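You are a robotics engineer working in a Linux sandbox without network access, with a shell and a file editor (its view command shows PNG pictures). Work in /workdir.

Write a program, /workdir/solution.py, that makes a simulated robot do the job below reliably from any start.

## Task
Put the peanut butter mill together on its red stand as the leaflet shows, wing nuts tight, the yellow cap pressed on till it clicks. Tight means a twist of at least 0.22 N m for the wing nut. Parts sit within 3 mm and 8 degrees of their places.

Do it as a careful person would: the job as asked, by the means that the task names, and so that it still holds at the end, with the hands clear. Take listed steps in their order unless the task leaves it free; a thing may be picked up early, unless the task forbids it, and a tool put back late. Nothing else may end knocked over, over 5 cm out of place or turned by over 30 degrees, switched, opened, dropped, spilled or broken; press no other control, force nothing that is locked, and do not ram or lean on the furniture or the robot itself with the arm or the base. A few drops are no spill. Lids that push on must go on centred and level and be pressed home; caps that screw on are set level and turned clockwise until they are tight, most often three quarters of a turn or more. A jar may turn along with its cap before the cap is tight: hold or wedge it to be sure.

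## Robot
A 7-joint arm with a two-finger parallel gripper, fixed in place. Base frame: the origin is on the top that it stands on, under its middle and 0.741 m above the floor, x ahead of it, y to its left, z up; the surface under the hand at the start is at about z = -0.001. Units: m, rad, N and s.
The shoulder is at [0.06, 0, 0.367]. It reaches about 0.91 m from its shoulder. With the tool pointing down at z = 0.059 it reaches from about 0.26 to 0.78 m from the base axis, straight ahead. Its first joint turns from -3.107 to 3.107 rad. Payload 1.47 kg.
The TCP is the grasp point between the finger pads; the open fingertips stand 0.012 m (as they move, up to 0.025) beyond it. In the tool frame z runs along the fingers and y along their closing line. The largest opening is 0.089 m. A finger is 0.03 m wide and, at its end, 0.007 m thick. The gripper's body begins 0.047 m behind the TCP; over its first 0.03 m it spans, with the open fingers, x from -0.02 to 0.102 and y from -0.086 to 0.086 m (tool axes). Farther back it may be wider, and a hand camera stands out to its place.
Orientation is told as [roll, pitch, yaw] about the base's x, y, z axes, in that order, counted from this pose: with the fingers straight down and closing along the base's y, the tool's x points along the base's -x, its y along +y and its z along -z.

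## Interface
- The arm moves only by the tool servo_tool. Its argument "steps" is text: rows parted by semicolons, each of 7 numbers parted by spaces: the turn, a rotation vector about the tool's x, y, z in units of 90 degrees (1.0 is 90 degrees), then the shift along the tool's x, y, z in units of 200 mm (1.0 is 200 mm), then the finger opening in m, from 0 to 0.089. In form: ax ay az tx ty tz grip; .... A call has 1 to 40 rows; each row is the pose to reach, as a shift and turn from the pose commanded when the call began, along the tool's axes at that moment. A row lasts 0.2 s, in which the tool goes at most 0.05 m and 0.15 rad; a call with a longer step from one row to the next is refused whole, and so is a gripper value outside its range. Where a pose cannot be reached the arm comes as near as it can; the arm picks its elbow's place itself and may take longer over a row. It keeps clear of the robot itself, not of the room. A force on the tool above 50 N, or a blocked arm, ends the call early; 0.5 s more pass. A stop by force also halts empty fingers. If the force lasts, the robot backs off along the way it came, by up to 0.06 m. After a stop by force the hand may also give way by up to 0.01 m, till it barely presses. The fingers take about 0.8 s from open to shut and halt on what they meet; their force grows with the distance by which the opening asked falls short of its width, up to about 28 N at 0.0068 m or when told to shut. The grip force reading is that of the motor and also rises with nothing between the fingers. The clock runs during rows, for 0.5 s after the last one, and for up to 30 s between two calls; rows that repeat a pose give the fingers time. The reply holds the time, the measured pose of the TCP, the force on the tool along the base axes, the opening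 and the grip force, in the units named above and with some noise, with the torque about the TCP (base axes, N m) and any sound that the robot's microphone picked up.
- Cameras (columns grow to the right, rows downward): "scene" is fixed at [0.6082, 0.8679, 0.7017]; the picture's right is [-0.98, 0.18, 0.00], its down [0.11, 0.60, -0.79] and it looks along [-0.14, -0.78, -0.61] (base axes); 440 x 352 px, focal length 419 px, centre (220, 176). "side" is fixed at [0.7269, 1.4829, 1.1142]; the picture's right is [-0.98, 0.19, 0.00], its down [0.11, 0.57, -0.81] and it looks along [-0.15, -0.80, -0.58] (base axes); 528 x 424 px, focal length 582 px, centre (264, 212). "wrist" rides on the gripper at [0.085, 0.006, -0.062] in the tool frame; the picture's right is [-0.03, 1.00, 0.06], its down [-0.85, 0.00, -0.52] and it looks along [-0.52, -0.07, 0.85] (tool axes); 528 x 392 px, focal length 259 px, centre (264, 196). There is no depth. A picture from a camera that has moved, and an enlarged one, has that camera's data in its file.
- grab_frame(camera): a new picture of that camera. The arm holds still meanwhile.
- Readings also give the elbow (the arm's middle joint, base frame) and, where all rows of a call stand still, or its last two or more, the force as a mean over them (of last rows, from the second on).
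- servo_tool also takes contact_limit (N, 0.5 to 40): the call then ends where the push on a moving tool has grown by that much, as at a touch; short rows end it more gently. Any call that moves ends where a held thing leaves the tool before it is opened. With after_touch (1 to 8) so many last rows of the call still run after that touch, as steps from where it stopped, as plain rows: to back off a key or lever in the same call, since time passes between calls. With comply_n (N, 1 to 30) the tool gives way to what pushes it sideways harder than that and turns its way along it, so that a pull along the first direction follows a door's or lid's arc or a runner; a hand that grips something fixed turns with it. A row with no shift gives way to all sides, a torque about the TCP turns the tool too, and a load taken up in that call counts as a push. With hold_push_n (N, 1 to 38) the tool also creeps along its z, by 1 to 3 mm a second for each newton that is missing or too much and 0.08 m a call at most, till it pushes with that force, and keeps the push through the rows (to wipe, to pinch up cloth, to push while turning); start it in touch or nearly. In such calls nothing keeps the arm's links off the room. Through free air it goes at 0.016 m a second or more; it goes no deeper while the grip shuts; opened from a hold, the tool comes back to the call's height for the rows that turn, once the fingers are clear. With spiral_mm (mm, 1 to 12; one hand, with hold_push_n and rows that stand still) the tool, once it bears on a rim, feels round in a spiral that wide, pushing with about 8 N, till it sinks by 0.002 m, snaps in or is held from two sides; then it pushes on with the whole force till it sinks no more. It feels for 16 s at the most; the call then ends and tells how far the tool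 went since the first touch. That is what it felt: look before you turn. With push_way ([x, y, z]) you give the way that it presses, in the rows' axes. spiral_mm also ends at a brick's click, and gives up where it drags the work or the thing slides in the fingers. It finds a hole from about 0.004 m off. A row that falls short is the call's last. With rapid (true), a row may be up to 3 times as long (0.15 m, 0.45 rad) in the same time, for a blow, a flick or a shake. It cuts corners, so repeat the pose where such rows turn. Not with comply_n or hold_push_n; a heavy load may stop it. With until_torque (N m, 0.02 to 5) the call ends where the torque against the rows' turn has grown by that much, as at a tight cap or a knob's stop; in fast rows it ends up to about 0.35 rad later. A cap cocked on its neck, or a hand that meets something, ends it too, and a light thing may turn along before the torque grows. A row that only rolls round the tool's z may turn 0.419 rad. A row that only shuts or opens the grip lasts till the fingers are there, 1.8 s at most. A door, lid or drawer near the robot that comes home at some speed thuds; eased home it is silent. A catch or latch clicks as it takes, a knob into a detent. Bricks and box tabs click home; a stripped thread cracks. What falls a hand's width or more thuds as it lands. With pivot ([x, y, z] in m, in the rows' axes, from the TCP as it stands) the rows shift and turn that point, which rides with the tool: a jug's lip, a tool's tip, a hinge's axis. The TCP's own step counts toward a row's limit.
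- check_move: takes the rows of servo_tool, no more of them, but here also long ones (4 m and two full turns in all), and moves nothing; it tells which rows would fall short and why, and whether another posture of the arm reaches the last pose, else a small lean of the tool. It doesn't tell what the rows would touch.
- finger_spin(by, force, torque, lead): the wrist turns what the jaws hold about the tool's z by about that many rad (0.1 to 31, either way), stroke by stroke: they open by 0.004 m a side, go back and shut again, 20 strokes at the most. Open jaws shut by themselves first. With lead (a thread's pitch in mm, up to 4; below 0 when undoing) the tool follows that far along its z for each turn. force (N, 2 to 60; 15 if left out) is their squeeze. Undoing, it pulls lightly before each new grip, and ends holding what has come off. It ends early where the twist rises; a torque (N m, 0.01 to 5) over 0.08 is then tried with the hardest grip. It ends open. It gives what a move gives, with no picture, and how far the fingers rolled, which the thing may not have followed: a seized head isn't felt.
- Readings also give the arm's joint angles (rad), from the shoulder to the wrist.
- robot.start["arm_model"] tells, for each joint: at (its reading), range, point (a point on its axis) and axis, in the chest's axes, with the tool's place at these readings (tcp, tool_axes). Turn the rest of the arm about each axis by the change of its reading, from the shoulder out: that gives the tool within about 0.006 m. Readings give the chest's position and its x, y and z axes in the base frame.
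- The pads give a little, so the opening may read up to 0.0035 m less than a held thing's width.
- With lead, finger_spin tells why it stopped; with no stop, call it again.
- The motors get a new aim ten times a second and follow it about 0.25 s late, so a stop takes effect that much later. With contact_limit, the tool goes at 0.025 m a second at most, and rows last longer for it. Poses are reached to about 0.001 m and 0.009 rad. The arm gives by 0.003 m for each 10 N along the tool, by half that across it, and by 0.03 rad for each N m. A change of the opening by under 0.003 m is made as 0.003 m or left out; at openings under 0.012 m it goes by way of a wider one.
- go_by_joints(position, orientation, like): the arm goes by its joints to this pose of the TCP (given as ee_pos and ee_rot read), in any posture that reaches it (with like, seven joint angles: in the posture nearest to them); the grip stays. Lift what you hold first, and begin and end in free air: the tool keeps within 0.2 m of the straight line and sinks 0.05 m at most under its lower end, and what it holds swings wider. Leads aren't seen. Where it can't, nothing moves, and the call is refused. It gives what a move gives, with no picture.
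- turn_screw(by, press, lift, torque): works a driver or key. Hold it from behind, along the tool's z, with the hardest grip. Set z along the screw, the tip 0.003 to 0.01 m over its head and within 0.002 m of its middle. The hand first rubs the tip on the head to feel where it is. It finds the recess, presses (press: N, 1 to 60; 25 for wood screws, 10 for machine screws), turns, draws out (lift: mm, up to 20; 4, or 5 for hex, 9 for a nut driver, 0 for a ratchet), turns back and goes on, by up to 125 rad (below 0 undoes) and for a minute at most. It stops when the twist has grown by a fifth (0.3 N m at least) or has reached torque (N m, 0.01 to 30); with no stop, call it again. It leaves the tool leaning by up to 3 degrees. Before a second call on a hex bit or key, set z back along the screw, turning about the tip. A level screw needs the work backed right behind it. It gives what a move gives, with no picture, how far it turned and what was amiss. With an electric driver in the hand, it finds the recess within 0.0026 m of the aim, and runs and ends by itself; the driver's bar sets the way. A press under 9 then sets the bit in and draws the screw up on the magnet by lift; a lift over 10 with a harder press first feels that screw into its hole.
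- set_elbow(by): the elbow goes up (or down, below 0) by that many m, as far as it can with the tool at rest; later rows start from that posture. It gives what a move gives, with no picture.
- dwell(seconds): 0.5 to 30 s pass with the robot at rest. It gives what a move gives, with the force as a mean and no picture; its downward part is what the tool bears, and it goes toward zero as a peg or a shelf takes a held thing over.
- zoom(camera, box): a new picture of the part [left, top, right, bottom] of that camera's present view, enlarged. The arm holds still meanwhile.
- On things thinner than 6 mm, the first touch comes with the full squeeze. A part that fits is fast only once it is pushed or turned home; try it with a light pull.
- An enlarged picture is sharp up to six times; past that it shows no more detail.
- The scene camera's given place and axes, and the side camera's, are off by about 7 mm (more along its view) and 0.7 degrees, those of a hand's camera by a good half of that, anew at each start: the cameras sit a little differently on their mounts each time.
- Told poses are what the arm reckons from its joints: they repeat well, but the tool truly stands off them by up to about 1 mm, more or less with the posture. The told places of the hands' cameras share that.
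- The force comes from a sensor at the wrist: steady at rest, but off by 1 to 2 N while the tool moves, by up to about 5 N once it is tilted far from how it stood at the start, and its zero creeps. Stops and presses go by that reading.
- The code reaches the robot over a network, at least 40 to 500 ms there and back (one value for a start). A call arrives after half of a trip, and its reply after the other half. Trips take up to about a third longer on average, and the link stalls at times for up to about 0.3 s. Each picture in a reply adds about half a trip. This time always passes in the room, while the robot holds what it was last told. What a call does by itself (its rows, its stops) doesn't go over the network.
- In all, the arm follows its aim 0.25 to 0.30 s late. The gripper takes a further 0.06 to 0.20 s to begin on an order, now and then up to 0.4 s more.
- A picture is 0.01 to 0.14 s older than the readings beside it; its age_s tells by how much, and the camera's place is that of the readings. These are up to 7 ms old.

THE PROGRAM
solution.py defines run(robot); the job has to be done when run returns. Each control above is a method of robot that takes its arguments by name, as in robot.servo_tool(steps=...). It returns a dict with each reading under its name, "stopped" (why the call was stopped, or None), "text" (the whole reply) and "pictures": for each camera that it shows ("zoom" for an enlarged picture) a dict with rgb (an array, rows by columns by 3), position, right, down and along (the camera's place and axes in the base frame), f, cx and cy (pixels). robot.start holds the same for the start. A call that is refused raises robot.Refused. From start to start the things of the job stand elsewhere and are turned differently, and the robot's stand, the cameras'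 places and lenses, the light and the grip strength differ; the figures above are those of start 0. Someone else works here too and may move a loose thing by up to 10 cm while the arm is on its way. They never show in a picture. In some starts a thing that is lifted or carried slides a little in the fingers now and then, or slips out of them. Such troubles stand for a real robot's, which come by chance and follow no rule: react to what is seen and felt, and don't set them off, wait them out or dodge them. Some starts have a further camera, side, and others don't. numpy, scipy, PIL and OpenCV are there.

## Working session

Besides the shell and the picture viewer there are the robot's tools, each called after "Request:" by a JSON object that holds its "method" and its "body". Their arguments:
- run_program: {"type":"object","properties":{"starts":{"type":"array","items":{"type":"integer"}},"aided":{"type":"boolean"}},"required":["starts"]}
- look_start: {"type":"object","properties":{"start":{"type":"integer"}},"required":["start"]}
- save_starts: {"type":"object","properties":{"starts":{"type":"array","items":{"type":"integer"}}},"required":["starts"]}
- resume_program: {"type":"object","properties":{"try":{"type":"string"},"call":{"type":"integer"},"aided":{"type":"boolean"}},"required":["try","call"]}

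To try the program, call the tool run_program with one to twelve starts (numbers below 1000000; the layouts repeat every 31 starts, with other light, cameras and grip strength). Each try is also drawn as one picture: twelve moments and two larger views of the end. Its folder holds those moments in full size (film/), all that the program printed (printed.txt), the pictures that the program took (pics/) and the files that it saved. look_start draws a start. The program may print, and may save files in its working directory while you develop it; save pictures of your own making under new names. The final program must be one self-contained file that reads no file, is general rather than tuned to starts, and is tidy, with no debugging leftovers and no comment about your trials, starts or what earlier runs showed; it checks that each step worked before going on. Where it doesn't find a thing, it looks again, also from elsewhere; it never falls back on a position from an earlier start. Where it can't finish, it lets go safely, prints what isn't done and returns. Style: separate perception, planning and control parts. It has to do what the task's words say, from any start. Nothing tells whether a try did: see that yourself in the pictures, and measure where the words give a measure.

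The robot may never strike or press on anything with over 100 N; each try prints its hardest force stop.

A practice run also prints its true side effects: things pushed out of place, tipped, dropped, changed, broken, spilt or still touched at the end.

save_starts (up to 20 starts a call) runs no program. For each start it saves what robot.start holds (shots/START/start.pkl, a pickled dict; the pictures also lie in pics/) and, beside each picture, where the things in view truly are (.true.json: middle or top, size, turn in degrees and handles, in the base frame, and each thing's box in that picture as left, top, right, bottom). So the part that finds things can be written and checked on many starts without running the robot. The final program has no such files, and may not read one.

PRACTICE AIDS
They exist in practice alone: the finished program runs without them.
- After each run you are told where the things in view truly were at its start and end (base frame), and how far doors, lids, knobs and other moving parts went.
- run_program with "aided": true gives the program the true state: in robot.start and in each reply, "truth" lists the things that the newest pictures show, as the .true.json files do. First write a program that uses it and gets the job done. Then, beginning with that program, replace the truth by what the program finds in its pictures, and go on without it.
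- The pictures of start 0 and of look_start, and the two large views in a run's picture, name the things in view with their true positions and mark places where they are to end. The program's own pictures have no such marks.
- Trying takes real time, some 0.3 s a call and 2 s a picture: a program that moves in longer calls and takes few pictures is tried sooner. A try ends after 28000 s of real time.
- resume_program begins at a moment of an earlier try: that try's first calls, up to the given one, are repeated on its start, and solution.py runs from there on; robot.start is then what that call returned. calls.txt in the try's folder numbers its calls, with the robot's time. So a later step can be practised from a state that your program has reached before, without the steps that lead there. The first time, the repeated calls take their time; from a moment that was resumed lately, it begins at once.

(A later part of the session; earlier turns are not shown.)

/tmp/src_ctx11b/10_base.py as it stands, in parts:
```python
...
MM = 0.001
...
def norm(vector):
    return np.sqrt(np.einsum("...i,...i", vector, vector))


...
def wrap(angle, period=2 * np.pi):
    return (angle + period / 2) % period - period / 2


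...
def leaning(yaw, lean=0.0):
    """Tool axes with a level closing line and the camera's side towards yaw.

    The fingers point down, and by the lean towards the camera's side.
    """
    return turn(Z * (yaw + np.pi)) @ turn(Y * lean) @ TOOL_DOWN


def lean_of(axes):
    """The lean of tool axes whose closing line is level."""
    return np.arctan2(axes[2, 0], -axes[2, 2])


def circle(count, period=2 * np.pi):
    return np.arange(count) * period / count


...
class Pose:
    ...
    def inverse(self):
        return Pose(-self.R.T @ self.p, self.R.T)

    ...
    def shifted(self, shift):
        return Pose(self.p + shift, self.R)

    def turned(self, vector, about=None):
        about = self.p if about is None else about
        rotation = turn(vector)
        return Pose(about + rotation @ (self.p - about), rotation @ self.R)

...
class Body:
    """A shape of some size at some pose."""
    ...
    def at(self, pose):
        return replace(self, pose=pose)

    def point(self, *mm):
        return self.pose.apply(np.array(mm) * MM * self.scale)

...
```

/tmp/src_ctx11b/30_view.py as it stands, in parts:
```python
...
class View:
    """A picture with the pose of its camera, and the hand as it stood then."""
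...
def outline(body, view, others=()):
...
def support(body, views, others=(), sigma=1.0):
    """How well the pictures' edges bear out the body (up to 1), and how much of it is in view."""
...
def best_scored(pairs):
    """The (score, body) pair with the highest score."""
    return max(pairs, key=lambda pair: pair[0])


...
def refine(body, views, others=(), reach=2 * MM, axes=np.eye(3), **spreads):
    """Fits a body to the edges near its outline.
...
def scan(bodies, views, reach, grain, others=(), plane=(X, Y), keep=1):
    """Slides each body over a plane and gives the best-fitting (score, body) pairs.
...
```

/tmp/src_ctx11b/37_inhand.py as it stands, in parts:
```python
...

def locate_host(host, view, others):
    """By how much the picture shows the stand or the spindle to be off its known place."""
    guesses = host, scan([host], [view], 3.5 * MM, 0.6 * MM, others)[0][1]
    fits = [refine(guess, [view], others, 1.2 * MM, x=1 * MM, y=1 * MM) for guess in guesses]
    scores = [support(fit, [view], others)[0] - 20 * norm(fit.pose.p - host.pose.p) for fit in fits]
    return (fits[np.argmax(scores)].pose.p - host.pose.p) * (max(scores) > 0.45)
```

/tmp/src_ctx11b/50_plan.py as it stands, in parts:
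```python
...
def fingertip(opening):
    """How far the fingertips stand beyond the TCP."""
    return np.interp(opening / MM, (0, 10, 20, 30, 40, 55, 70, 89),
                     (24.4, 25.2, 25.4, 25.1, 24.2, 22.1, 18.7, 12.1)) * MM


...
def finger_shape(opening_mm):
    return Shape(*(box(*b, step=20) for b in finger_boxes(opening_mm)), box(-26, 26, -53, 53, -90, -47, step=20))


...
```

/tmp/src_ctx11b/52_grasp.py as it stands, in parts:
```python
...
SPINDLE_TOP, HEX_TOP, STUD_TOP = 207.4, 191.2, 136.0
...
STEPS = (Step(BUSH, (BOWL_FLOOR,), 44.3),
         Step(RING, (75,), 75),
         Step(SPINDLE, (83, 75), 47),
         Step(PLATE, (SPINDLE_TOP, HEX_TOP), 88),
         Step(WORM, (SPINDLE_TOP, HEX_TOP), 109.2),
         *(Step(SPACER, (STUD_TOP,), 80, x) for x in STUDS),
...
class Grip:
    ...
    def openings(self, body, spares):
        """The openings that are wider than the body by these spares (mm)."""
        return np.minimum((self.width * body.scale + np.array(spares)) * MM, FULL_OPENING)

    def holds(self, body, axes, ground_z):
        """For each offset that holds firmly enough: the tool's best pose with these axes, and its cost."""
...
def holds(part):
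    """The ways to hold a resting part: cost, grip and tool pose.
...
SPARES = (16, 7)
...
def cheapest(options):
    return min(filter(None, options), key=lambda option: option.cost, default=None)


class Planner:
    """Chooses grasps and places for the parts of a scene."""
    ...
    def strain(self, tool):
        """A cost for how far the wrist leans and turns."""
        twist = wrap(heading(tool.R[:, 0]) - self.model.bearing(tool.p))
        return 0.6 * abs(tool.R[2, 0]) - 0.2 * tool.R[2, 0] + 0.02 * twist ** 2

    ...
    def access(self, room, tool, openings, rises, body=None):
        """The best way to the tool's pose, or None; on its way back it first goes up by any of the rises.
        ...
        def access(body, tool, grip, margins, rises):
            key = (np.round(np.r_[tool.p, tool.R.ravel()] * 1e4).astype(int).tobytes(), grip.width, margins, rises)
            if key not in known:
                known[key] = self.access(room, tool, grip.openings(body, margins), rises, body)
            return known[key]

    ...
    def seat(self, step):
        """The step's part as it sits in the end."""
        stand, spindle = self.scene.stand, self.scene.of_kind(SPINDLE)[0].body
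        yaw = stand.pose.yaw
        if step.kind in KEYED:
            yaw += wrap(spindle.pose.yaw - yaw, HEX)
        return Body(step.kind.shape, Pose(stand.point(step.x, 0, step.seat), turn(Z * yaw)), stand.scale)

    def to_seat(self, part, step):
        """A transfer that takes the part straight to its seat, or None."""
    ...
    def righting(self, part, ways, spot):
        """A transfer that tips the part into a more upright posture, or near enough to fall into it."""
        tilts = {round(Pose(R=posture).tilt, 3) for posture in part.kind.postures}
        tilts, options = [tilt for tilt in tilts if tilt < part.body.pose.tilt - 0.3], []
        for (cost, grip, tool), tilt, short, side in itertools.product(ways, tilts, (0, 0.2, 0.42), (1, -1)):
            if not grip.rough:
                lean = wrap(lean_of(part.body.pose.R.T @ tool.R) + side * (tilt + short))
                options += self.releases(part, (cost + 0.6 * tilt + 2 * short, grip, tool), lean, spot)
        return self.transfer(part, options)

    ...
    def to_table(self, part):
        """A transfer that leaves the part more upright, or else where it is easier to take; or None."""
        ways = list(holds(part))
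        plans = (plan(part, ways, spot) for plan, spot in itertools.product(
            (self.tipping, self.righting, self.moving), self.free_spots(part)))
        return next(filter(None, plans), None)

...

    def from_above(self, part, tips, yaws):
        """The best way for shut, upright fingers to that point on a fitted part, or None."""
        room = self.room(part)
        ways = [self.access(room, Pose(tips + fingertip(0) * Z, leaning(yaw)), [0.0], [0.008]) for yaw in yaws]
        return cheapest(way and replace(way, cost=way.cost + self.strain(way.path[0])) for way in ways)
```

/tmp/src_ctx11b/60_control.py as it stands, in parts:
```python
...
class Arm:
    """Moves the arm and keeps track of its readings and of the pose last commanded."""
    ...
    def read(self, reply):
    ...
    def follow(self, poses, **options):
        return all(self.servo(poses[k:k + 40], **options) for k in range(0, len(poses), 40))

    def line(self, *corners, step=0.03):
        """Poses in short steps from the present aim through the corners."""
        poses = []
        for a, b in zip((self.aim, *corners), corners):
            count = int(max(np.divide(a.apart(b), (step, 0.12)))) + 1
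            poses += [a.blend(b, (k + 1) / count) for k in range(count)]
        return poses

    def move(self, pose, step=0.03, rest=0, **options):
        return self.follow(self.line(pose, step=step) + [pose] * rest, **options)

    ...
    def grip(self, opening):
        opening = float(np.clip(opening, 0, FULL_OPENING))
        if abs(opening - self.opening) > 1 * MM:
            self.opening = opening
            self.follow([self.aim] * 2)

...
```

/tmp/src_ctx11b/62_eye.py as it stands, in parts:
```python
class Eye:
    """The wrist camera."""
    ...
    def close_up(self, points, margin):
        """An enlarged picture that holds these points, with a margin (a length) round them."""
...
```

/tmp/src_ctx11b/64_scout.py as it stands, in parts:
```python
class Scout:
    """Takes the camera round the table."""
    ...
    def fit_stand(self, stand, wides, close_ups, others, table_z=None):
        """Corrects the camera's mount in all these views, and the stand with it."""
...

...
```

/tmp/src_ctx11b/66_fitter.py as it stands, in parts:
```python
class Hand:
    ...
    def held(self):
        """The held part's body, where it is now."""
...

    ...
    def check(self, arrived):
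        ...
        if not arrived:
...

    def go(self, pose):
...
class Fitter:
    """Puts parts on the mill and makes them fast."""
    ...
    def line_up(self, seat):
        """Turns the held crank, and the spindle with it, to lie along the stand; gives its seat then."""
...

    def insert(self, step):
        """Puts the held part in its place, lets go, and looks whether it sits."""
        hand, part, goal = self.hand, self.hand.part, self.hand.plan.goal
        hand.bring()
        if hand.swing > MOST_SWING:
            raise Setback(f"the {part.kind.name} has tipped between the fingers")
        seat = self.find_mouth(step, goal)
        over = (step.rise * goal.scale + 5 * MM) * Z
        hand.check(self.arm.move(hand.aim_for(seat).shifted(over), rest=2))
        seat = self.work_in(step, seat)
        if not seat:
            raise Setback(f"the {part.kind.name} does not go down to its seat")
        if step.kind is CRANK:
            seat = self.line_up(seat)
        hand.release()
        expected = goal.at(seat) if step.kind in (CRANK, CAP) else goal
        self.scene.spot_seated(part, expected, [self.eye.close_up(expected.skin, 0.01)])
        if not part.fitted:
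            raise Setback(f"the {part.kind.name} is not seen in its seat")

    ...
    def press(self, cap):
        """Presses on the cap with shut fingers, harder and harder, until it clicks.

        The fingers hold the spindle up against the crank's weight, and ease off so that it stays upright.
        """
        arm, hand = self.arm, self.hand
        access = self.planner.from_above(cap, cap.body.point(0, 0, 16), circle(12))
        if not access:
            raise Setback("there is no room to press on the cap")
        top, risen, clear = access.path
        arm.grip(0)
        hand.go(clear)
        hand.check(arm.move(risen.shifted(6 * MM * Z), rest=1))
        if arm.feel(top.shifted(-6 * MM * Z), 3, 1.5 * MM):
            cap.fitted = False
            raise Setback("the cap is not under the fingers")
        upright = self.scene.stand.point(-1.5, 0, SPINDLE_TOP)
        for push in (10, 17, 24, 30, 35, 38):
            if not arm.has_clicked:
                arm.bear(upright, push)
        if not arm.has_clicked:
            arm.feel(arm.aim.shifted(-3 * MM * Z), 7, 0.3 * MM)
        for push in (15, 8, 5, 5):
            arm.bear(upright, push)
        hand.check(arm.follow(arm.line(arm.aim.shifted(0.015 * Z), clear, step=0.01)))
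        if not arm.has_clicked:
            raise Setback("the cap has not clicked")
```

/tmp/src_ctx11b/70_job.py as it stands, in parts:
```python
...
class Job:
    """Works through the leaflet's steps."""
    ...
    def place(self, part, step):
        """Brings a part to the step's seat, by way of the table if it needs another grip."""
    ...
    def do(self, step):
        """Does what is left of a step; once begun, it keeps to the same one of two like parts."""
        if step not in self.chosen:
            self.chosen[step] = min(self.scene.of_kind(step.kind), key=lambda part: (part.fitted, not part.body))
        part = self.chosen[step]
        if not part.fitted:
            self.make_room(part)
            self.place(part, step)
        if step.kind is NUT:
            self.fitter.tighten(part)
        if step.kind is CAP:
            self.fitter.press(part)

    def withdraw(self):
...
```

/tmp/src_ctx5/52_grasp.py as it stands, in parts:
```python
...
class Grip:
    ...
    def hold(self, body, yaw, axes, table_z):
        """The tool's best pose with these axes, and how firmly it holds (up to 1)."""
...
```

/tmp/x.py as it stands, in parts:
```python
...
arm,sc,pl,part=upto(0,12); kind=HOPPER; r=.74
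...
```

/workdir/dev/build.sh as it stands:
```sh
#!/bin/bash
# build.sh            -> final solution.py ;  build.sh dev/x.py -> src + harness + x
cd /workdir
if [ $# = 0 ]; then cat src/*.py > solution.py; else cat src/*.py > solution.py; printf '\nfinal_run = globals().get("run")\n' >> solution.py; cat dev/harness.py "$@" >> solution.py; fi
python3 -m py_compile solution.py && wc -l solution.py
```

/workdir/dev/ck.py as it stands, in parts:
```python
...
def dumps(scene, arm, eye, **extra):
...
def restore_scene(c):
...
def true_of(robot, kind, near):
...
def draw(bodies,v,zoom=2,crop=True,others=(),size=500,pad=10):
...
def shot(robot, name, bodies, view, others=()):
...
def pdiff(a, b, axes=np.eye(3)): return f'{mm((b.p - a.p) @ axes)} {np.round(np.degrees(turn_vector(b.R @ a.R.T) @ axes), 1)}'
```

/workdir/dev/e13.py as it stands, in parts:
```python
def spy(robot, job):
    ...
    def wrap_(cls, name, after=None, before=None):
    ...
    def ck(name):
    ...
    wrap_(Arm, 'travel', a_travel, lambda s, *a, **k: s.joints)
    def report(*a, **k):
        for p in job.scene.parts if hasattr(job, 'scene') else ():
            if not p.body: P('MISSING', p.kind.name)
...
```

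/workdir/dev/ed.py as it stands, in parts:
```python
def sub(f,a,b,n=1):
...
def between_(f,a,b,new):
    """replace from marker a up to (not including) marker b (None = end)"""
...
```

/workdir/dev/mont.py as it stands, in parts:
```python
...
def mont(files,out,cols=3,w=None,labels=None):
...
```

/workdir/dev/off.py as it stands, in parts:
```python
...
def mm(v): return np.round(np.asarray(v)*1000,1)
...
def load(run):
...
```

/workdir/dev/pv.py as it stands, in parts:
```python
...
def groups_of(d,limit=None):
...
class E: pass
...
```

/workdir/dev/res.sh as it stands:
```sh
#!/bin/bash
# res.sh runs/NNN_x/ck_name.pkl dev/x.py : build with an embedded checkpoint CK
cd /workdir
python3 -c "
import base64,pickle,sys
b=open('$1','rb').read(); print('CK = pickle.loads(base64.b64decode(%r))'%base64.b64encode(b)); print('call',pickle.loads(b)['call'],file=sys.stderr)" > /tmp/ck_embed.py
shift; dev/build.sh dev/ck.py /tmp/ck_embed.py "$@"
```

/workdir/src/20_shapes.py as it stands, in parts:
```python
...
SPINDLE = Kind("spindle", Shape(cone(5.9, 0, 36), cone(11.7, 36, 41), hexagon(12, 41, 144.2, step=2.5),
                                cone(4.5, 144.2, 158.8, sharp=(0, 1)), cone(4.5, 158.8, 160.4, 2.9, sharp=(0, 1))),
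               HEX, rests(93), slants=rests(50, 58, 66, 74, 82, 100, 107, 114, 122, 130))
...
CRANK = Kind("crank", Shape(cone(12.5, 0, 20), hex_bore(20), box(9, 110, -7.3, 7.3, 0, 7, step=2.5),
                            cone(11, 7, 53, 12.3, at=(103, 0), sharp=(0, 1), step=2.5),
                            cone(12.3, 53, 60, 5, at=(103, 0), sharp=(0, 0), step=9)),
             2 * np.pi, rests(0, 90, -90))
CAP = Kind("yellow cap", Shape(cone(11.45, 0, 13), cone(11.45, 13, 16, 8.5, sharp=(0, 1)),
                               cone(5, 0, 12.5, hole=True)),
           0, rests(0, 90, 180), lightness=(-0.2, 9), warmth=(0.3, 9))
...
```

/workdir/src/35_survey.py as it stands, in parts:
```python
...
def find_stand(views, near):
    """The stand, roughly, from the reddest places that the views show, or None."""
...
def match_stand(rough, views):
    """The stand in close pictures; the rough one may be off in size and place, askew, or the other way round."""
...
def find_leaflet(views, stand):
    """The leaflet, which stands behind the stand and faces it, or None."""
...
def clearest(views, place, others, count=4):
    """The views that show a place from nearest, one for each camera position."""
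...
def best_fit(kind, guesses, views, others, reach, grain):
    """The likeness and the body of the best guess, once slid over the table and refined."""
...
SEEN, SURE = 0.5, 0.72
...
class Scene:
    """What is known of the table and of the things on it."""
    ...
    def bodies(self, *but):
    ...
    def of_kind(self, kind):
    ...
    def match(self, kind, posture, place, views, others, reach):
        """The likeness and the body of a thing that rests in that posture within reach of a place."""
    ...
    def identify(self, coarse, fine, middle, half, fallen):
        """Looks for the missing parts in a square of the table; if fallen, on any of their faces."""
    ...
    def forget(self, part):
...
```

```bash
cd /workdir && cat > dev/t59.py <<'E'
exec(open('/workdir/dev/pv.py').read())
def survey2(d,limit):
    groups,v0=groups_of(d,limit); pan=[g[0] for g in groups if len(g)<5]; i=len(pan); ring=[g[:6] for g in groups[i:i+6]]
    stand=match_stand(find_stand(pan,v0.pose.p),[groups[i-1][1]])
    wides=[g[0] for g in ring]; quarters=[v for g in ring for v in g[1:5]]; close=[g[5] for g in ring]
    sc=Scout(None,E()); stand=sc.fit_stand(stand,pan+wides,close,quarters); stand=sc.fit_stand(stand,pan+wides,close,quarters,-0.0026)
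    for g in groups[i+6:]:
        for v in g: v.pose=v.told@sc.eye.correction
    scene=Scene(stand,find_leaflet(pan+wides,stand),wides); scene.identify(wides,quarters,stand.pose.p,.55,False)
    return scene,groups[i+6:]
scene,G=survey2('runs/048_start450',260)
print([(g[0].name,len(g)) for g in G]); part=scene.of_kind(SPINDLE)[0]; place=part.body.middle
c=pickle.load(open('runs/032_start78/ck_2.pkl','rb')); exec(open('dev/ck.py').read()); _,model,mount=restore_scene(c); ims=[]
for a,b,half in ((0,3,.25),(3,10,.65),(10,13,.25)):
    part.body=None; g=G[a:b]; t0=time.time()
    scene.identify([x[0] for x in g],[v for x in g for v in x[5:]]+[v for x in g for v in x[1:5]],place,half,True)
    B=part.body; print(a,B and (mm(B.middle),np.degrees(B.pose.tilt),np.degrees(B.pose.yaw)),round(time.time()-t0),flush=True)
    if B:
        vs=clearest([v for x in g for v in x[1:]],B.middle,scene.bodies(part)); print(support(B,vs,scene.bodies(part))); ims+=[draw([B],v,others=scene.bodies(part)) for v in vs[:2]]
        pl=Planner(model,scene,mount)
        for t in pl.to_seat(part,STEPS[2]),pl.to_table(part): print(t and (round(t.cost,1),t.grip.low,round(lean_of(t.source.path[0].R),2),round(lean_of(t.target.path[0].R),2),np.degrees(t.goal.pose.tilt)))
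mont(ims,'/tmp/m450.png',3,420)
E
timeout 570 python dev/t59.py
```

```text
[('121_wrist', 5), ('128_wrist', 5), ('134_wrist', 14), ('154_wrist', 5), ('161_wrist', 5), ('167_wrist', 5), ('174_wrist', 5), ('180_wrist', 5), ('186_wrist', 5), ('193_wrist', 26), ('229_wrist', 5), ('236_wrist', 5), ('242_wrist', 14), ('261_wrist', 5), ('268_wrist', 5), ('274_wrist', 5), ('280_wrist', 5), ('286_wrist', 20), ('314_wrist', 5), ('320_wrist', 5), ('326_wrist', 14), ('345_wrist', 5), ('351_wrist', 5), ('358_wrist', 5), ('364_wrist', 5), ('370_wrist', 5), ('376_wrist', 5), ('382_wrist', 11)]
0 (array([464.5, 346. ,  25.1]), np.float64(108.48330590160961), np.float64(-125.67684729565151)) 42
(np.float64(0.6162753471430642), np.float64(1.0))
None
(np.float64(0.1), 105, np.float64(0.0), np.float64(-0.0), np.float64(108.48330590160961))
3 (array([465.3, 345.5,  24.1]), np.float64(110.46746019818373), np.float64(-125.67832228026361)) 46
(np.float64(0.5725646388282815), np.float64(0.9608903357667495))
None
(np.float64(1.6), 105, np.float64(0.4), np.float64(0.09), np.float64(92.9910498620381))
10 (array([464.1, 345.9,  25.3]), np.float64(107.62861667165949), np.float64(-125.2762877019133)) 45
(np.float64(0.5753831387125568), np.float64(1.0))
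None
(np.float64(0.1), 105, np.float64(0.0), np.float64(-0.0), np.float64(107.6286166716595))
```

```bash
cd /workdir && python - <<'E'
exec(open('dev/ed.py').read())
sub('src/52_grasp.py','if tilt < part.body.pose.tilt - 0.3]','if tilt < part.body.pose.tilt - 0.12]')
sub('src/37_inhand.py','''    guesses = host, scan([host], [view], 3.5 * MM, 0.6 * MM, others)[0][1]
''','''    guesses = host, *(scan([host], [view], reach * MM, 0.6 * MM, others)[0][1] for reach in (3.5, 6))
''')
sub('src/37_inhand.py','''* (max(scores) > 0.45)

''','''* (max(scores) > 0.45)


def locate_turned(body, view, others):
    """Where the picture shows a fitted part that may have turned about its axis."""
    guesses = [body.at(body.pose.turned(Z * yaw)) for yaw in np.linspace(-0.9, 0.9, 91)]
    score, fit = scan(guesses, [view], 6 * MM, 1 * MM, others)[0]
    return fit if score > 0.3 else body

''')
E
cat > dev/t60.py <<'E'
exec(open('/workdir/dev/off.py').read()); exec(open('/workdir/dev/ck.py').read())
def old(host, view, others):
    guesses = host, scan([host], [view], 3.5 * MM, 0.6 * MM, others)[0][1]
    fits = [refine(guess, [view], others, 1.2 * MM, x=1 * MM, y=1 * MM) for guess in guesses]
    scores = [support(fit, [view], others)[0] - 20 * norm(fit.pose.p - host.pose.p) for fit in fits]
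    return (fits[np.argmax(scores)].pose.p - host.pose.p) * (max(scores) > 0.45)
cnt=0
for d in sorted(glob.glob('runs/0[34]*_start*/ck_14.pkl'))[int(sys.argv[1])::2]:
    d=os.path.dirname(d); L=open(d+'/out.txt').read().splitlines(); want={}; k=None
    for i,l in enumerate(L):
        if l.startswith('====='): k=int(l.split()[1])
        if l.startswith('host') and (m:=re.match(r'  \[(\d+)\] zoom',L[i-1])): want[int(m[1])]=k
    H={}; f=open(d+'/held.pkl','rb')
    try:
        while 1: h=pickle.load(f); H[h[0]]=h
    except EOFError: pass
    f=open(d+'/rec.pkl','rb'); w=0
    for n in range(max(want)+1):
        r=pickle.load(f)[2]; w=r.get('grip_width',w)
        if n in want and n-1 in H:
            k=want[n]; step=STEPS[k]; c=pickle.load(open(f'{d}/ck_{k}.pkl','rb')); scene,model,mount=restore_scene(c)
            p=r['pictures']['zoom']; p['rgb']=cv2.imdecode(p['rgb'],1); v=View(p,Pose(*c['corr'])); v.hand=Body(finger_shape(round(w/MM)),v.told@Pose(*c['mount']).inverse())
            host=scene.of_kind(SPINDLE)[0].body if step.entry==SPINDLE_TOP else scene.stand; h=H[n-1]
            others=[b for b in scene.bodies() if b is not host]+[Body(step.kind.shape,Pose(h[2],h[3]),h[4])]
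            a,b=old(host,v,others),locate_host(host,v,others); cnt+=1
            if norm(a-b)>0.0003 or (k==14 and not b.any()): print(d,k,mm(a),mm(b),[round(support(host.at(host.pose.shifted(s)),[v],others)[0],2) for s in (a,b)],flush=True)
print(cnt)
E
for s in 0 1; do timeout 560 python dev/t60.py $s > /tmp/t60_$s.txt 2>&1 & done; wait; cat /tmp/t60_?.txt | sed 's/np.float64//g'
```

```text
runs/034_start86 4 [-0.8 -0.1  0. ] [-0.2  0.   0. ] [(0.71), (0.73)]
runs/034_start90 4 [-0.3  0.   0. ] [-1.  -0.4  0. ] [(0.71), (0.75)]
runs/035_start114 4 [0.1 0.3 0. ] [-0.8  0.1  0. ] [(0.71), (0.74)]
runs/037_start102 13 [-0.1 -1.4  0. ] [ 0.3 -1.1  0. ] [(0.66), (0.68)]
runs/037_start102 14 [0. 0. 0.] [-3.  -3.9  0. ] [(0.05), (0.64)]
runs/037_start112 14 [ 0. -0.  0.] [ 4.9 -1.3  0. ] [(0.12), (0.67)]
Traceback (most recent call last):
  File "/workdir/dev/t60.py", line 19, in <module>
    r=pickle.load(f)[2]; w=r.get('grip_width',w)
      ~~~~~~~~~~~^^^
EOFError: Ran out of input
runs/030_start68 9 [ 0.  -0.3 -0. ] [ 1.1 -0.8 -0. ] [(0.65), (0.7)]
runs/041_start147 14 [-0.  0.  0.] [-0.  0.  0.] [(0.33), (0.33)]
304
```

```bash
cd /workdir && python - <<'E'
exec(open('dev/ed.py').read())
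between_('src/37_inhand.py','def locate_host(',None,'''def locate_host(host, view, others):
    """By how much the picture shows the stand or the spindle to be off its known place."""
    for reach in (3.5 * MM, 6 * MM):
        guesses = host, scan([host], [view], reach, 0.6 * MM, others)[0][1]
        fits = [refine(guess, [view], others, 1.2 * MM, x=1 * MM, y=1 * MM) for guess in guesses]
        score, fit = best_scored((support(fit, [view], others)[0] - 20 * norm(fit.pose.p - host.pose.p), fit)
                                 for fit in fits)
        if score > 0.45:
            return fit.pose.p - host.pose.p
    return np.zeros(3)


def locate_turned(part, view, others):
    """A fitted part's body, turned about its axis if the picture clearly shows it so."""
    def best_of(yaws):
        guesses = [part.body.at(part.body.pose.turned(Z * yaw)) for yaw in yaws]
        guesses = [guess for guess in guesses if outline(guess, view, others).share > 0.5]
        return best_fit(part.kind, guesses, [view], others, 6 * MM, 1 * MM) if guesses else (0, None)

    score, turned = best_of(np.linspace(-0.8, 0.8, 81))
    return turned if score > max(SEEN, best_of([0])[0] + 0.1) else part.body


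''')
sub('src/52_grasp.py','''    def from_above(self, part, tips, yaws):''','''    def to_fitted(self, part):
        """A good way to a grasp on a fitted part, or None."""
        room = self.room()
        ways = (self.access(room, tool, grip.openings(part.body, SPARES), [0.016])
                for _, grip, tool in sorted(holds(part), key=lambda hold: hold[0] + self.strain(hold[2])))
        return next(filter(None, ways), None)

    def from_above(self, part, tips, yaws):''')
sub('src/66_fitter.py','''    def insert(self, step):''','''    def straighten(self, crank):
        """Looks whether the fitted crank has turned aside, and lines it up again if so."""
        arm, hand, scene = self.arm, self.hand, self.scene
        for _ in range(4):
            crank.body = locate_turned(crank, self.eye.close_up(crank.body.skin, 0.04), scene.bodies(crank))
            if abs(wrap(crank.body.pose.yaw - scene.stand.pose.yaw)) < 0.08:
                return
            if access := self.planner.to_fitted(crank):
                grasp, risen, clear = access.path
                arm.grip(access.opening)
                hand.go(clear)
                hand.check(arm.follow(arm.line(risen, grasp), contact_limit=5))
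                arm.grip(0)
                try:
                    crank.body = crank.body.at(self.line_up(crank.body.pose))
                finally:
                    arm.grip(access.opening)
                hand.check(arm.follow(arm.line(*(arm.aim.shifted(pose.p - grasp.p) for pose in (risen, clear)))))
        print("Not done: the crank does not lie along the stand.")

    def insert(self, step):''')
sub('src/70_job.py','''        if step.kind is CAP:
''','''        if step.kind is CAP:
            self.fitter.straighten(self.scene.of_kind(CRANK)[0])
''')
E
awk 'length>120' src/*.py
cat > /tmp/turncrank.py <<'E'
_lu = Fitter.line_up
def lu(self, seat):
    if self.hand.part:
        st = self.scene.stand; self.scene.stand = st.at(st.pose.turned(Z * OFF))
        try: return _lu(self, seat).turned(-Z * OFF)
        finally: self.scene.stand = st
    return _lu(self, seat)
Fitter.line_up = lu
_ss = Scene.spot_seated
def ss(self, part, seat, views):
    if part.kind is not CRANK: return _ss(self, part, seat, views)
    _ss(self, part, seat.at(seat.pose.turned(Z * OFF)), views); part.body = part.body.at(part.body.pose.turned(-Z * OFF))
Scene.spot_seated = ss
OFF = 0.26
E
python - <<'E'
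s=open('/workdir/dev/e13.py').read()
if 'locate_turned' not in s:
    s=s.replace("    def report(*a, **k):","""    def a_turned(r, _, part, view, others):
        P('turned', pdiff(part.body.pose, r.pose), np.round(support(r, [view], others), 2), 'stand yaw', np.degrees(job.scene.stand.pose.yaw), true_of(robot, part.kind, r.middle)); shot(robot, 'turned', [r], view, others)
    wrap_(None, 'locate_turned', a_turned)
    def report(*a, **k):""")
    open('/workdir/dev/e13.py','w').write(s)
E
dev/res.sh runs/044_start316/ck_13.pkl /tmp/turncrank.py dev/e13.py
```

```text
2711 solution.pycall 539
```

Request:
{"method": "resume_program", "body": {"try": "044_start316", "call": 539, "aided": true}}

```text
start 316: the program ran to its end; ended at 1080 s after 75 calls; force stops 0; side effects: none; picture: runs/049_start316/film.png
truly, at the start (base frame, m): brass bush middle [0.504, -0.074, 0.008], turned -170.0 degrees; white thrust ring middle [0.413, 0.101, -0.003], turned 59.0 degrees; mill spindle middle [0.639, 0.166, 0.077], turned 77.0 degrees; toothed grinding plate middle [0.689, 0.341, 0.003], turned 122.0 degrees; feed worm middle [0.595, -0.054, 0.025], turned -38.0 degrees; red upper plate middle [0.276, -0.138, 0.005], turned -159.0 degrees; black spacer middle [0.249, -0.003, 0.002], turned 159.0 degrees; blue spring middle [0.247, 0.12, 0.001], turned 108.0 degrees; black spacer middle [0.48, 0.165, 0.002], turned -100.0 degrees; blue spring middle [0.353, 0.204, 0.001], turned -45.0 degrees; steel hopper middle [0.821, 0.216, 0.022], turned 81.0 degrees; mill crank middle [0.434, -0.196, 0.023], turned -63.0 degrees; wing nut middle [0.337, 0.119, 0.001], turned 165.0 degrees; wing nut middle [0.529, 0.198, 0.001], turned -51.0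 degrees; yellow end cap middle [0.302, -0.037, 0.001], turned -89.0 degrees
truly, at the end (base frame, m): brass bush middle [0.444, 0.006, 0.052], turned -166.0 degrees; white thrust ring middle [0.444, 0.006, 0.071], turned -20.0 degrees; mill spindle middle [0.444, 0.006, 0.119], turned 104.0 degrees; toothed grinding plate middle [0.445, 0.006, 0.091], turned 43.0 degrees; feed worm middle [0.445, 0.006, 0.134], turned -15.0 degrees; red upper plate middle [0.444, 0.006, 0.103], turned -139.0 degrees; black spacer middle [0.5, 0.052, 0.082], turned 125.0 degrees; black spacer middle [0.39, -0.041, 0.082], turned 123.0 degrees; blue spring middle [0.39, -0.041, 0.108], turned -130.0 degrees; steel hopper middle [0.445, 0.006, 0.135], turned 24.0 degrees; mill crank middle [0.406, -0.031, 0.194], turned -136.0 degrees; wing nut middle [0.499, 0.053, 0.127], turned 107.0 degrees; wing nut middle [0.39, -0.041, 0.127], turned -60.0 degrees; yellow end cap middle [0.444, 0.006, 0.197], turned 111.0 degrees
[592] Setback: the arm did not get through.
[614] The mill is put together.
[614] calls 614 real 251 cpu 10 sim 1079.7
```

```bash
cd /workdir && awk '/===== 14/{c=1} c' runs/049_start316/out.txt | sed -n '16,60p' | cut -c1-170
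```

```text
  [572] servo t1001  [444.9   5.6 243.9] F [-0.3  0.3  0.7] M [-0.06 -0.01 -0.02] w 22.4 27.8 
  [573] zoom 
inhand True [ 0.5 -0.4  0. ] [0.  0.  0.1] [0.8  0.83] d[-1.  -0.6 -0.5] yaw 117.0 tilt 0
  [574] zoom 
host [0.9 2.  0. ] [0.81 0.25]
  [575] servo t1003  [443.8   4.5 232.4] F [0.  0.1 0.6] M [-0.01  0.03 -0.01] w 22.4 27.9 
  [576] servo t1007 {'contact_limit': 5} [443.8   5.  219.1] F [0.1 0.2 1.8] M [-0.05  0.04 -0.01] w 22.4 27.8 stopped in row 17: the force on the tool changed by as much
gap 0.1 [0.2 0.4] d[-0.  -0.  -0.7] yaw 117.0 tilt 0
  [577] servo t1008  [443.9   5.  219.1] F [-0.1  0.1  0.5] M [-0.02  0.02 -0.02] w 29.6 0.0 
  [578] servo t1010  [443.7   4.7 304.4] F [0.2 0.3 0.6] M [-0.05  0.05 -0.01] w 29.6 0.0 
  [579] zoom 
seated True [-0.7 -0.6  0. ] [ 0.  0. -0.] [0.93 1.  ] d[-0.9 -0.7 -0.6] yaw 117.0 tilt 1
  [580] zoom 
turned [-1.  -0.7  0. ] [ 0.   0.  12.7] [0.65 0.67] stand yaw -139.2504563276235 d[-0.1 -1.1 -2. ] yaw -127.0 tilt 3
  [581] go_by t1013  [419.1 -26.3 270.2] F [0.3 0.3 0.3] M [-0.06  0.06 -0.02] w 29.6 0.0 
  [582] servo t1017 {'contact_limit': 5} [419.5 -26.3 193.8] F [0.1 0.3 0.3] M [-0.04  0.05 -0.01] w 29.6 0.1 
  [583] servo t1019  [420.3 -26.6 197. ] F [0.2 0.2 1.4] M [-0.01  0.1  -0.01] w 0.0 23.1 stopped in row 2: the held thing left the tool; the commanded pose is now the me
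  [584] servo t1022  [413.9 -20.8 197. ] F [-0.1  0.   0.7] M [-0.02  0.   -0.02] w 0.0 22.9 
  [585] servo t1023  [413.8 -20.8 197. ] F [0.  0.3 0.8] M [-0.06  0.03 -0.01] w 30.7 0.0 
  [586] servo t1025  [413.8 -20.9 272.8] F [0.3 0.  0.6] M [ 0.    0.08 -0.03] w 30.7 0.1 
  [587] zoom 
turned [ 0.3 -1.4  0. ] [0.  0.  8.2] [0.66 0.57] stand yaw -139.2504563276235 d[-0.3 -0.2 -4. ] yaw -131.0 tilt 5
  [588] go_by t1027  [417.1 -25.8 270.3] F [-0.1  0.2  0.6] M [-0.04  0.02 -0.01] w 30.7 0.0 
  [589] servo t1031 {'contact_limit': 5} [417.1 -25.5 194.4] F [-0.2 -0.1  0.9] M [ 0.   -0.01 -0.01] w 30.7 0.0 
  [590] servo t1032  [417.6 -25.5 194.9] F [ 0.7 -0.5  2.8] M [-0.05 -0.16 -0.06] w 14.1 27.7 
  [591] servo t1034  [415.1 -24.5 196.7] F [ 0.2 -0.1  2.3] M [-0.03  0.06 -0.03] w 0.0 22.8 stopped in row 7: the held thing left the tool; the commanded pose is now the
  [592] servo t1036  [415.2 -24.6 196.6] F [0.2 0.1 0.7] M [-0.02  0.06 -0.01] w 30.7 0.1 
PRINT Setback: the arm did not get through.
  [593] servo t1037 {'contact_limit': 20} [416.1 -24.4 216.8] F [-0.1  0.1  0.2] M [-0.02  0.01 -0.02] w 30.7 0.1 
===== 14 yellow cap call 593
  [594] zoom 
turned [0. 0. 0.] [0. 0. 0.] [0.61 0.49] stand yaw -139.2504563276235 d[-0.3  0.8 -4. ] yaw -132.0 tilt 4
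  [595] go_by t1039  [416.8 -25.8 270.3] F [0.4 0.1 0.7] M [-0.02  0.11 -0.02] w 30.7 0.1 
  [596] servo t1043 {'contact_limit': 5} [416.8 -25.5 194.3] F [0.4 0.4 0.8] M [-0.07  0.09 -0.01] w 30.7 0.0 
  [597] servo t1044  [416.7 -25.3 195.2] F [-0.9  0.8  3. ] M [0.11 0.11 0.02] w 14.1 28.0 
  [598] servo t1047  [414.8 -22.5 196.7] F [-0.2 -0.9  6.7] M [-0.05 -0.03 -0.02] w 0.0 22.0 
  [599] servo t1049  [414.6 -22.6 196.8] F [0.1 0.  0.3] M [-0.01  0.03 -0.01] w 30.7 0.0 
  [600] servo t1051  [412.7 -22.2 270.2] F [0.2 0.4 0.3] M [-0.06  0.06 -0.01] w 30.7 0.0 
  [601] zoom 
turned [-4.9 -1.8  0. ] [0.  0.  4.4] [0.69 0.49] stand yaw -139.2504563276235 d[ 4.1  3.2 -4. ] yaw -135.0 tilt 4
  [602] servo t1053  [413.  -22.2 269.9] F [0.3 0.5 0.7] M [-0.07  0.08 -0.02] w 0.0 22.7 
  [603] go_by t1055  [442.5   4.3 298.4] F [ 0.2 -0.2  0.3] M [ 0.03  0.04 -0.02] w 0.0 22.8 
  [604] servo t1056  [441.9   4.3 244.8] F [0.  0.  0.6] M [-0.01  0.03 -0.02] w 0.0 22.8 
  [605] servo t1059 {'contact_limit': 3} [442.5   4.2 230.8] F [ 0.3 -0.1  1.3] M [ 0.01  0.08 -0.02] w 0.0 22.4 stopped in row 12: the force on the tool changed by as mu
  [606] servo t1062 {'hold_push_n': 10} [447.4   6.4 230.1] F [-1.2 -0.8  9.8] M [-0.01  0.14 -0.02] w 0.0 21.7 
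```

```bash
cd /workdir && python - <<'E'
exec(open('dev/ed.py').read())
between_('src/52_grasp.py','    def to_fitted(self, part):',None,'''    def from_above(self, part, tips, yaws, opening):
        """The best way for the tips of upright fingers to that point on a fitted part, or None."""
        room = self.room(part)
        ways = [self.access(room, Pose(tips + fingertip(opening) * Z, leaning(yaw)), [opening], [0.008])
                for yaw in yaws]
        return cheapest(way and replace(way, cost=way.cost + self.strain(way.path[0])) for way in ways)


''')
sub('src/66_fitter.py','cap.body.point(0, 0, 16), circle(12))','cap.body.point(0, 0, 16), circle(12), 0.0)')
between_('src/66_fitter.py','    def straighten(self, crank):','    def insert(self, step):','''    def straighten(self, crank):
        """Looks whether the fitted crank has turned aside; if so, lines it up again by its handle."""
        arm, hand, scene = self.arm, self.hand, self.scene
        for _ in range(4):
            body = crank.body = locate_turned(crank, self.eye.close_up(crank.body.skin, 0.04), scene.bodies(crank))
            if abs(wrap(body.pose.yaw - scene.stand.pose.yaw)) < 0.08:
                return
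            if access := self.planner.from_above(crank, body.point(103, 0, 35), body.pose.yaw + circle(2), 0.045):
                grasp, _, clear = access.path
                arm.grip(access.opening)
                hand.go(clear)
                hand.check(arm.move(grasp, contact_limit=5))
                arm.grip(0)
                try:
                    crank.body = body.at(self.line_up(body.pose))
                finally:
                    arm.grip(access.opening)
                hand.check(arm.move(arm.aim.shifted(0.07 * Z)))
        print("Not done: the crank does not lie along the stand.")

''')
E
awk 'length>120' src/*.py; dev/res.sh runs/044_start316/ck_13.pkl /tmp/turncrank.py dev/e13.py
```

```text
2705 solution.pycall 539
```

Request:
{"method": "resume_program", "body": {"try": "044_start316", "call": 539, "aided": true}}

```text
start 316: the program ran to its end; ended at 1055 s after 63 calls; force stops 0; side effects: none; picture: runs/050_start316/film.png
truly, at the start (base frame, m): brass bush middle [0.504, -0.074, 0.008], turned -170.0 degrees; white thrust ring middle [0.413, 0.101, -0.003], turned 59.0 degrees; mill spindle middle [0.639, 0.166, 0.077], turned 77.0 degrees; toothed grinding plate middle [0.689, 0.341, 0.003], turned 122.0 degrees; feed worm middle [0.595, -0.054, 0.025], turned -38.0 degrees; red upper plate middle [0.276, -0.138, 0.005], turned -159.0 degrees; black spacer middle [0.249, -0.003, 0.002], turned 159.0 degrees; blue spring middle [0.247, 0.12, 0.001], turned 108.0 degrees; black spacer middle [0.48, 0.165, 0.002], turned -100.0 degrees; blue spring middle [0.353, 0.204, 0.001], turned -45.0 degrees; steel hopper middle [0.821, 0.216, 0.022], turned 81.0 degrees; mill crank middle [0.434, -0.196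, 0.023], turned -63.0 degrees; wing nut middle [0.337, 0.119, 0.001], turned 165.0 degrees; wing nut middle [0.529, 0.198, 0.001], turned -51.0 degrees; yellow end cap middle [0.302, -0.037, 0.001], turned -89.0 degrees
truly, at the end (base frame, m): mill spindle middle [0.445, 0.006, 0.119], turned 101.0 degrees; toothed grinding plate middle [0.445, 0.006, 0.091], turned 40.0 degrees; feed worm middle [0.444, 0.006, 0.134], turned -20.0 degrees; red upper plate middle [0.444, 0.006, 0.103], turned -139.0 degrees; black spacer middle [0.5, 0.052, 0.082], turned 125.0 degrees; steel hopper middle [0.444, 0.006, 0.135], turned 22.0 degrees; mill crank middle [0.405, -0.029, 0.194], turned -139.0 degrees; wing nut middle [0.499, 0.053, 0.127], turned 107.0 degrees; wing nut middle [0.39, -0.041, 0.127], turned -60.0 degrees; yellow end cap middle [0.445, 0.006, 0.197], turned 104.0 degrees
[602] The mill is put together.
[602] calls 602 real 168 cpu 7 sim 1054.7
```

```bash
cd /workdir && awk '/^turned/{c=1} c' runs/050_start316/out.txt | head -16 | cut -c1-170
```

```text
turned [-0.1 -0.2  0. ] [ 0.   0.  15.5] [0.69 0.67] stand yaw -139.2504563276235 d[-0.8 -0.3 -1.2] yaw -126.0 tilt 4
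  [582] servo t1014  [444.8   6.6 303.8] F [ 0.4 -0.1  0.8] M [ 0.02  0.08 -0.01] w 44.5 0.0 
  [583] go_by t1016  [383.9 -77.7 289.8] F [0.4 0.5 0.8] M [-0.09  0.09 -0.02] w 44.5 0.1 
  [584] servo t1019 {'contact_limit': 5} [384.  -77.8 222.1] F [0.  0.1 0.4] M [-0.03  0.04  0.  ] w 44.5 0.0 
  [585] servo t1021  [384.  -77.8 222.2] F [-0.4  0.   0.9] M [-0.04 -0.01 -0.01] w 24.8 27.8 
  [586] servo t1024  [364.8 -60.8 221.7] F [-0.1  0.3  0.8] M [-0.05  0.04 -0.01] w 24.8 27.9 
  [587] servo t1025  [365.2 -61.  221.8] F [0.2 0.2 0.6] M [-0.04  0.06 -0.02] w 44.8 0.0 
  [588] servo t1026  [365.2 -60.7 292.6] F [0.  0.1 0.2] M [-0.02  0.04 -0.01] w 44.8 0.2 
  [589] zoom 
turned [0. 0. 0.] [0. 0. 0.] [0.8  0.64] stand yaw -139.2504563276235 d[-0.4 -1.8 -1.2] yaw -139.0 tilt 4
  [590] servo t1029  [365.2 -60.7 292.1] F [0.  0.2 0.2] M [-0.03  0.03 -0.01] w 0.0 20.6 
  [591] go_by t1031  [445.4   6.8 299.4] F [0.3 0.1 0.8] M [-0.02  0.06 -0.01] w 0.0 20.9 
  [592] servo t1032  [444.6   6.5 244.3] F [0.2 0.3 0.5] M [-0.05  0.05 -0.01] w 0.0 20.3 
  [593] servo t1035 {'contact_limit': 3} [445.4   6.7 230.5] F [-0.2 -0.1  1.5] M [ 0.02  0.04 -0.02] w 0.0 20.5 stopped in row 13: the force on the tool changed by as mu
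  [594] servo t1038 {'hold_push_n': 10} [447.4   7.  230. ] F [-1.  -0.1 10. ] M [-0.02  0.16 -0.02] w 0.0 22.3 
  [595] servo t1040 {'hold_push_n': 17} [447.5   7.  229. ] F [-1.3  0.2 17.1] M [-0.06  0.29 -0.02] w 0.0 21.6 heard: snap
```

Request:
{"method": "save_starts", "body": {"starts": [450]}}

```text
shots/450: start.pkl, pics/000_scene.true.json, pics/000_wrist.true.json, pics/000_side.true.json
```

```bash
cd /workdir && cat > dev/t61.py <<'E'
src=open('/workdir/dev/t59.py').read().split("scene,G=survey2")[0].replace("return scene,groups[i+6:]","return scene,sc.eye.correction")
exec(src); exec(open('dev/ck.py').read())
scene,corr=survey2('runs/048_start450',70)
r=E(); r.start=pickle.load(open('shots/450/start.pkl','rb')); arm=Arm(r); eye=Eye(r,arm); eye.correction=corr
pl=Planner(arm.model,scene,eye.mount)
for s in STEPS[:2]: p=scene.of_kind(s.kind)[0]; p.body=pl.seat(s); p.fitted=True
pickle.dump(dumps(scene,arm,eye,call=99,k=2),open('/tmp/ck450.pkl','wb')); print([p.kind.name for p in scene.parts if not p.body])
E
python dev/t61.py; cat > /tmp/fixaim2.py <<'E'
_restore = restore
def restore(robot, c):
    global STEPS
    scene, arm, eye = _restore(robot, c); arm.aim = arm.tool; arm.opening = arm.width; scene.forget(scene.of_kind(SPINDLE)[0])
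    return scene, arm, eye
_do = Job.do
Job.do = lambda s, step: _do(s, step) if STEPS.index(step) < 5 else None
E
dev/res.sh /tmp/ck450.pkl /tmp/fixaim2.py dev/e13.py
```

```text
[]
2698 solution.pycall 99
```

Request:
{"method": "resume_program", "body": {"try": "048_start450", "call": 99, "aided": true}}

```text
start 450: the program ran to its end; ended at 484 s after 187 calls; force stops 0; side effects: none; picture: runs/052_start450/film.png
truly, at the start (base frame, m): brass bush middle [0.509, 0.38, 0.013], turned 18.0 degrees; white thrust ring middle [0.816, 0.215, 0.001], turned 119.0 degrees; mill spindle middle [0.539, 0.287, 0.081], turned -11.0 degrees; toothed grinding plate middle [0.584, 0.096, 0.008], turned 58.0 degrees; feed worm middle [0.455, -0.016, 0.03], turned -146.0 degrees; red upper plate middle [0.29, -0.112, 0.01], turned -110.0 degrees; black spacer middle [0.435, 0.324, 0.006], turned 128.0 degrees; blue spring middle [0.233, 0.214, 0.005], turned -2.0 degrees; black spacer middle [0.325, 0.249, 0.006], turned -36.0 degrees; blue spring middle [0.257, 0.089, 0.005], turned -126.0 degrees; steel hopper middle [0.679, 0.196, 0.026], turned 180.0 degrees; mill crank middle [0.485, -0.088, 0.027], turned -124.0 degrees; wing nut middle [0.28, -0.222, 0.006], turned -55.0 degrees; wing nut middle [0.363, 0.463, 0.006], turned 140.0 degrees; yellow end cap middle [0.363, 0.195, 0.005], turned 167.0 degrees; spindle block middle [0.539, 0.287, 0.018], turned -128.0 degrees
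truly, at the end (base frame, m): brass bush middle [0.428, 0.086, 0.056], turned -8.0 degrees; white thrust ring middle [0.429, 0.087, 0.075], turned 153.0 degrees; mill spindle middle [0.428, 0.087, 0.123], turned -12.0 degrees; toothed grinding plate middle [0.428, 0.087, 0.095], turned 48.0 degrees; feed worm middle [0.428, 0.087, 0.137], turned -132.0 degrees; red upper plate middle [0.29, -0.112, 0.01], turned -110.0 degrees; black spacer middle [0.435, 0.324, 0.006], turned 128.0 degrees; blue spring middle [0.233, 0.214, 0.005], turned -2.0 degrees; black spacer middle [0.325, 0.249, 0.006], turned -36.0 degrees; blue spring middle [0.257, 0.089, 0.005], turned -126.0 degrees; steel hopper middle [0.679, 0.196, 0.026], turned 180.0 degrees; mill crank middle [0.485, -0.088, 0.027], turned -124.0 degrees; wing nut middle [0.28, -0.222, 0.006], turned -55.0 degrees; wing nut middle [0.363, 0.463, 0.006], turned 140.0 degrees; yellow end cap middle [0.363, 0.195, 0.005], turned 167.0 degrees
[199] Setback: the toothed plate slipped out of the fingers.
[286] The mill is put together.
[286] calls 286 real 349 cpu 69 sim 483.8
```

```bash
cd /workdir && grep -v "^  \[" runs/051_start450/out.txt | head -50 | cut -c1-170
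```

```text
grep: runs/051_start450/out.txt: No such file or directory
```

```bash
cd /workdir && grep -v "^  \[" runs/052_start450/out.txt | grep -v REFUSED | head -32 | cut -c1-150; grep -c "^$" src/52_grasp.py; dev/build.sh; md5sum solution.py; rm -rf /tmp/src_ctx11c; cp -r src /tmp/src_ctx11c; python - <<'E'
import re
s=open('/workdir/solution.py').read(); print('triple blanks',len(re.findall(r'\n\n\n\n',s)), 'headers w/o 2 blanks', len(re.findall(r'[^\n]\n\n?# ====.*\n# [A-Z]',s)))
E
```

```text
MISSING spindle
scale 0.988495520037303 stand [429.1  86.4  -3.2] -129.46814916526958
===== 2 spindle call 99
SEARCH
found [464.1 346.1  25.7] 107.86533686433735 d[-0.1 -0.1 -0.7] yaw 109.0 tilt 108
refit True [-0.1 -0.3  0. ] [ 0.   0.  -0.1] [0.65 1.  ] d[-0.1  0.1 -0.7] yaw 109.0 tilt 108
take [l0.20 y-80 c0.1 > l-0.06 y0 c0.0 =1.3] w12
inhand True [ 0.5 -0.4 -1.5] [-9.2 -0.1  1.1] [0.66 0.89] d[-0.2  0.4  1.6] yaw 67.0 tilt 93
refit True [-117.5   83.8   -0.1] [ -2.7  -3.7 179.9] [0.5  0.89] d[-11.7   8.5   0.1] yaw 68.0 tilt 93
refit True [118.4 -83.7   0.1] [   7.7   11.  -178.7] [0.67 1.  ] d[-0.6  1.   0. ] yaw 68.0 tilt 93
refit True [-0.2 -0.  -0. ] [ 0.8 -0.6 -0.1] [0.71 1.  ] d[-0.5  0.9  0. ] yaw 68.0 tilt 93
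take [l-0.00 y0 c0.1 > l-0.00 y-152 c0.1 =0.4] w12
inhand True [-0.1 -1.1  0. ] [-0. -0.  1.] [0.68 0.89] d[0.  0.2 0.1] yaw -82.0 tilt 93
refit True [ 0.2 -4.8  0.2] [11.8 -1.   0.3] [0.54 1.  ] d[-0.5  4.   0.1] yaw -82.0 tilt 93
refit True [1.  5.8 0. ] [-2.9  0.3 -0.6] [0.6 1. ] d[-1.4 -0.8  0.1] yaw -82.0 tilt 93
refit True [-0.3  0.2  0. ] [-8.7  0.9  0.1] [0.73 1.  ] d[-1.  -0.4  0.1] yaw -82.0 tilt 93
refit True [ 0.1  0.1 -0. ] [-2.3  0.2  0.1] [0.72 1.  ] d[-1.1 -0.5  0.1] yaw -82.0 tilt 93
take [l-0.40 y29 c0.0 > l1.22 y135 c0.3 =3.1] w12
inhand True [ 0.5 -1.3  0.4] [ 0.  -0.  -8.6] [0.68 0.8 ] d[ 0.6  1.5 -0.5] yaw -23.0 tilt 1
host [-0.7 -1.1  0. ] [0.69 0.01]
gap 25.8 [ 0.4 -0.9] d[-0.1  1.8 -0.4] yaw -14.0 tilt 0
inhand True [-0.5  0.4 -0.9] [-0.  -0.   0.6] [0.72 0.8 ] d[0.2 0.3 0.2] yaw -14.0 tilt 1
gap 0.7 [ 0.3 -0.4] d[-0.2  0.2 -0.2] yaw -12.0 tilt 0
seated True [-0.8  0.4  0. ] [-0.   0.  57.5] [0.88 1.  ] d[-1.1  0.6  0.4] yaw -12.0 tilt 0
===== 3 toothed plate call 189
refit True [-0.9 -1.   0. ] [ 0.   0.  -0.7] [0.81 0.84] d[-0.7  0.   0.7] yaw 58.0 tilt 0
take [l0.67 y63 c0.0 > l0.67 y50 c0.6 =1.6] w28
TRAVELFAIL [427.7  83.7 317.9] from [-0.37  0.59  0.4   2.09  0.96  0.53 -2.18] now [-0.22  0.27  0.19  2.26  1.02  0.66 -2.13] goal [ 0.17 -0.5  -0.2
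PRINT Setback: the toothed plate slipped out of the fingers.
===== 3 toothed plate call 199
SEARCH
found [558.6  74.3   7.3] 0.0 d[-0.6 -0.3  0.7] yaw 57.0 tilt 0
61
2543 solution.py
8bf2bdaff17c4509ad64eb995a3e3054  solution.py
triple blanks 0 headers w/o 2 blanks 0
```

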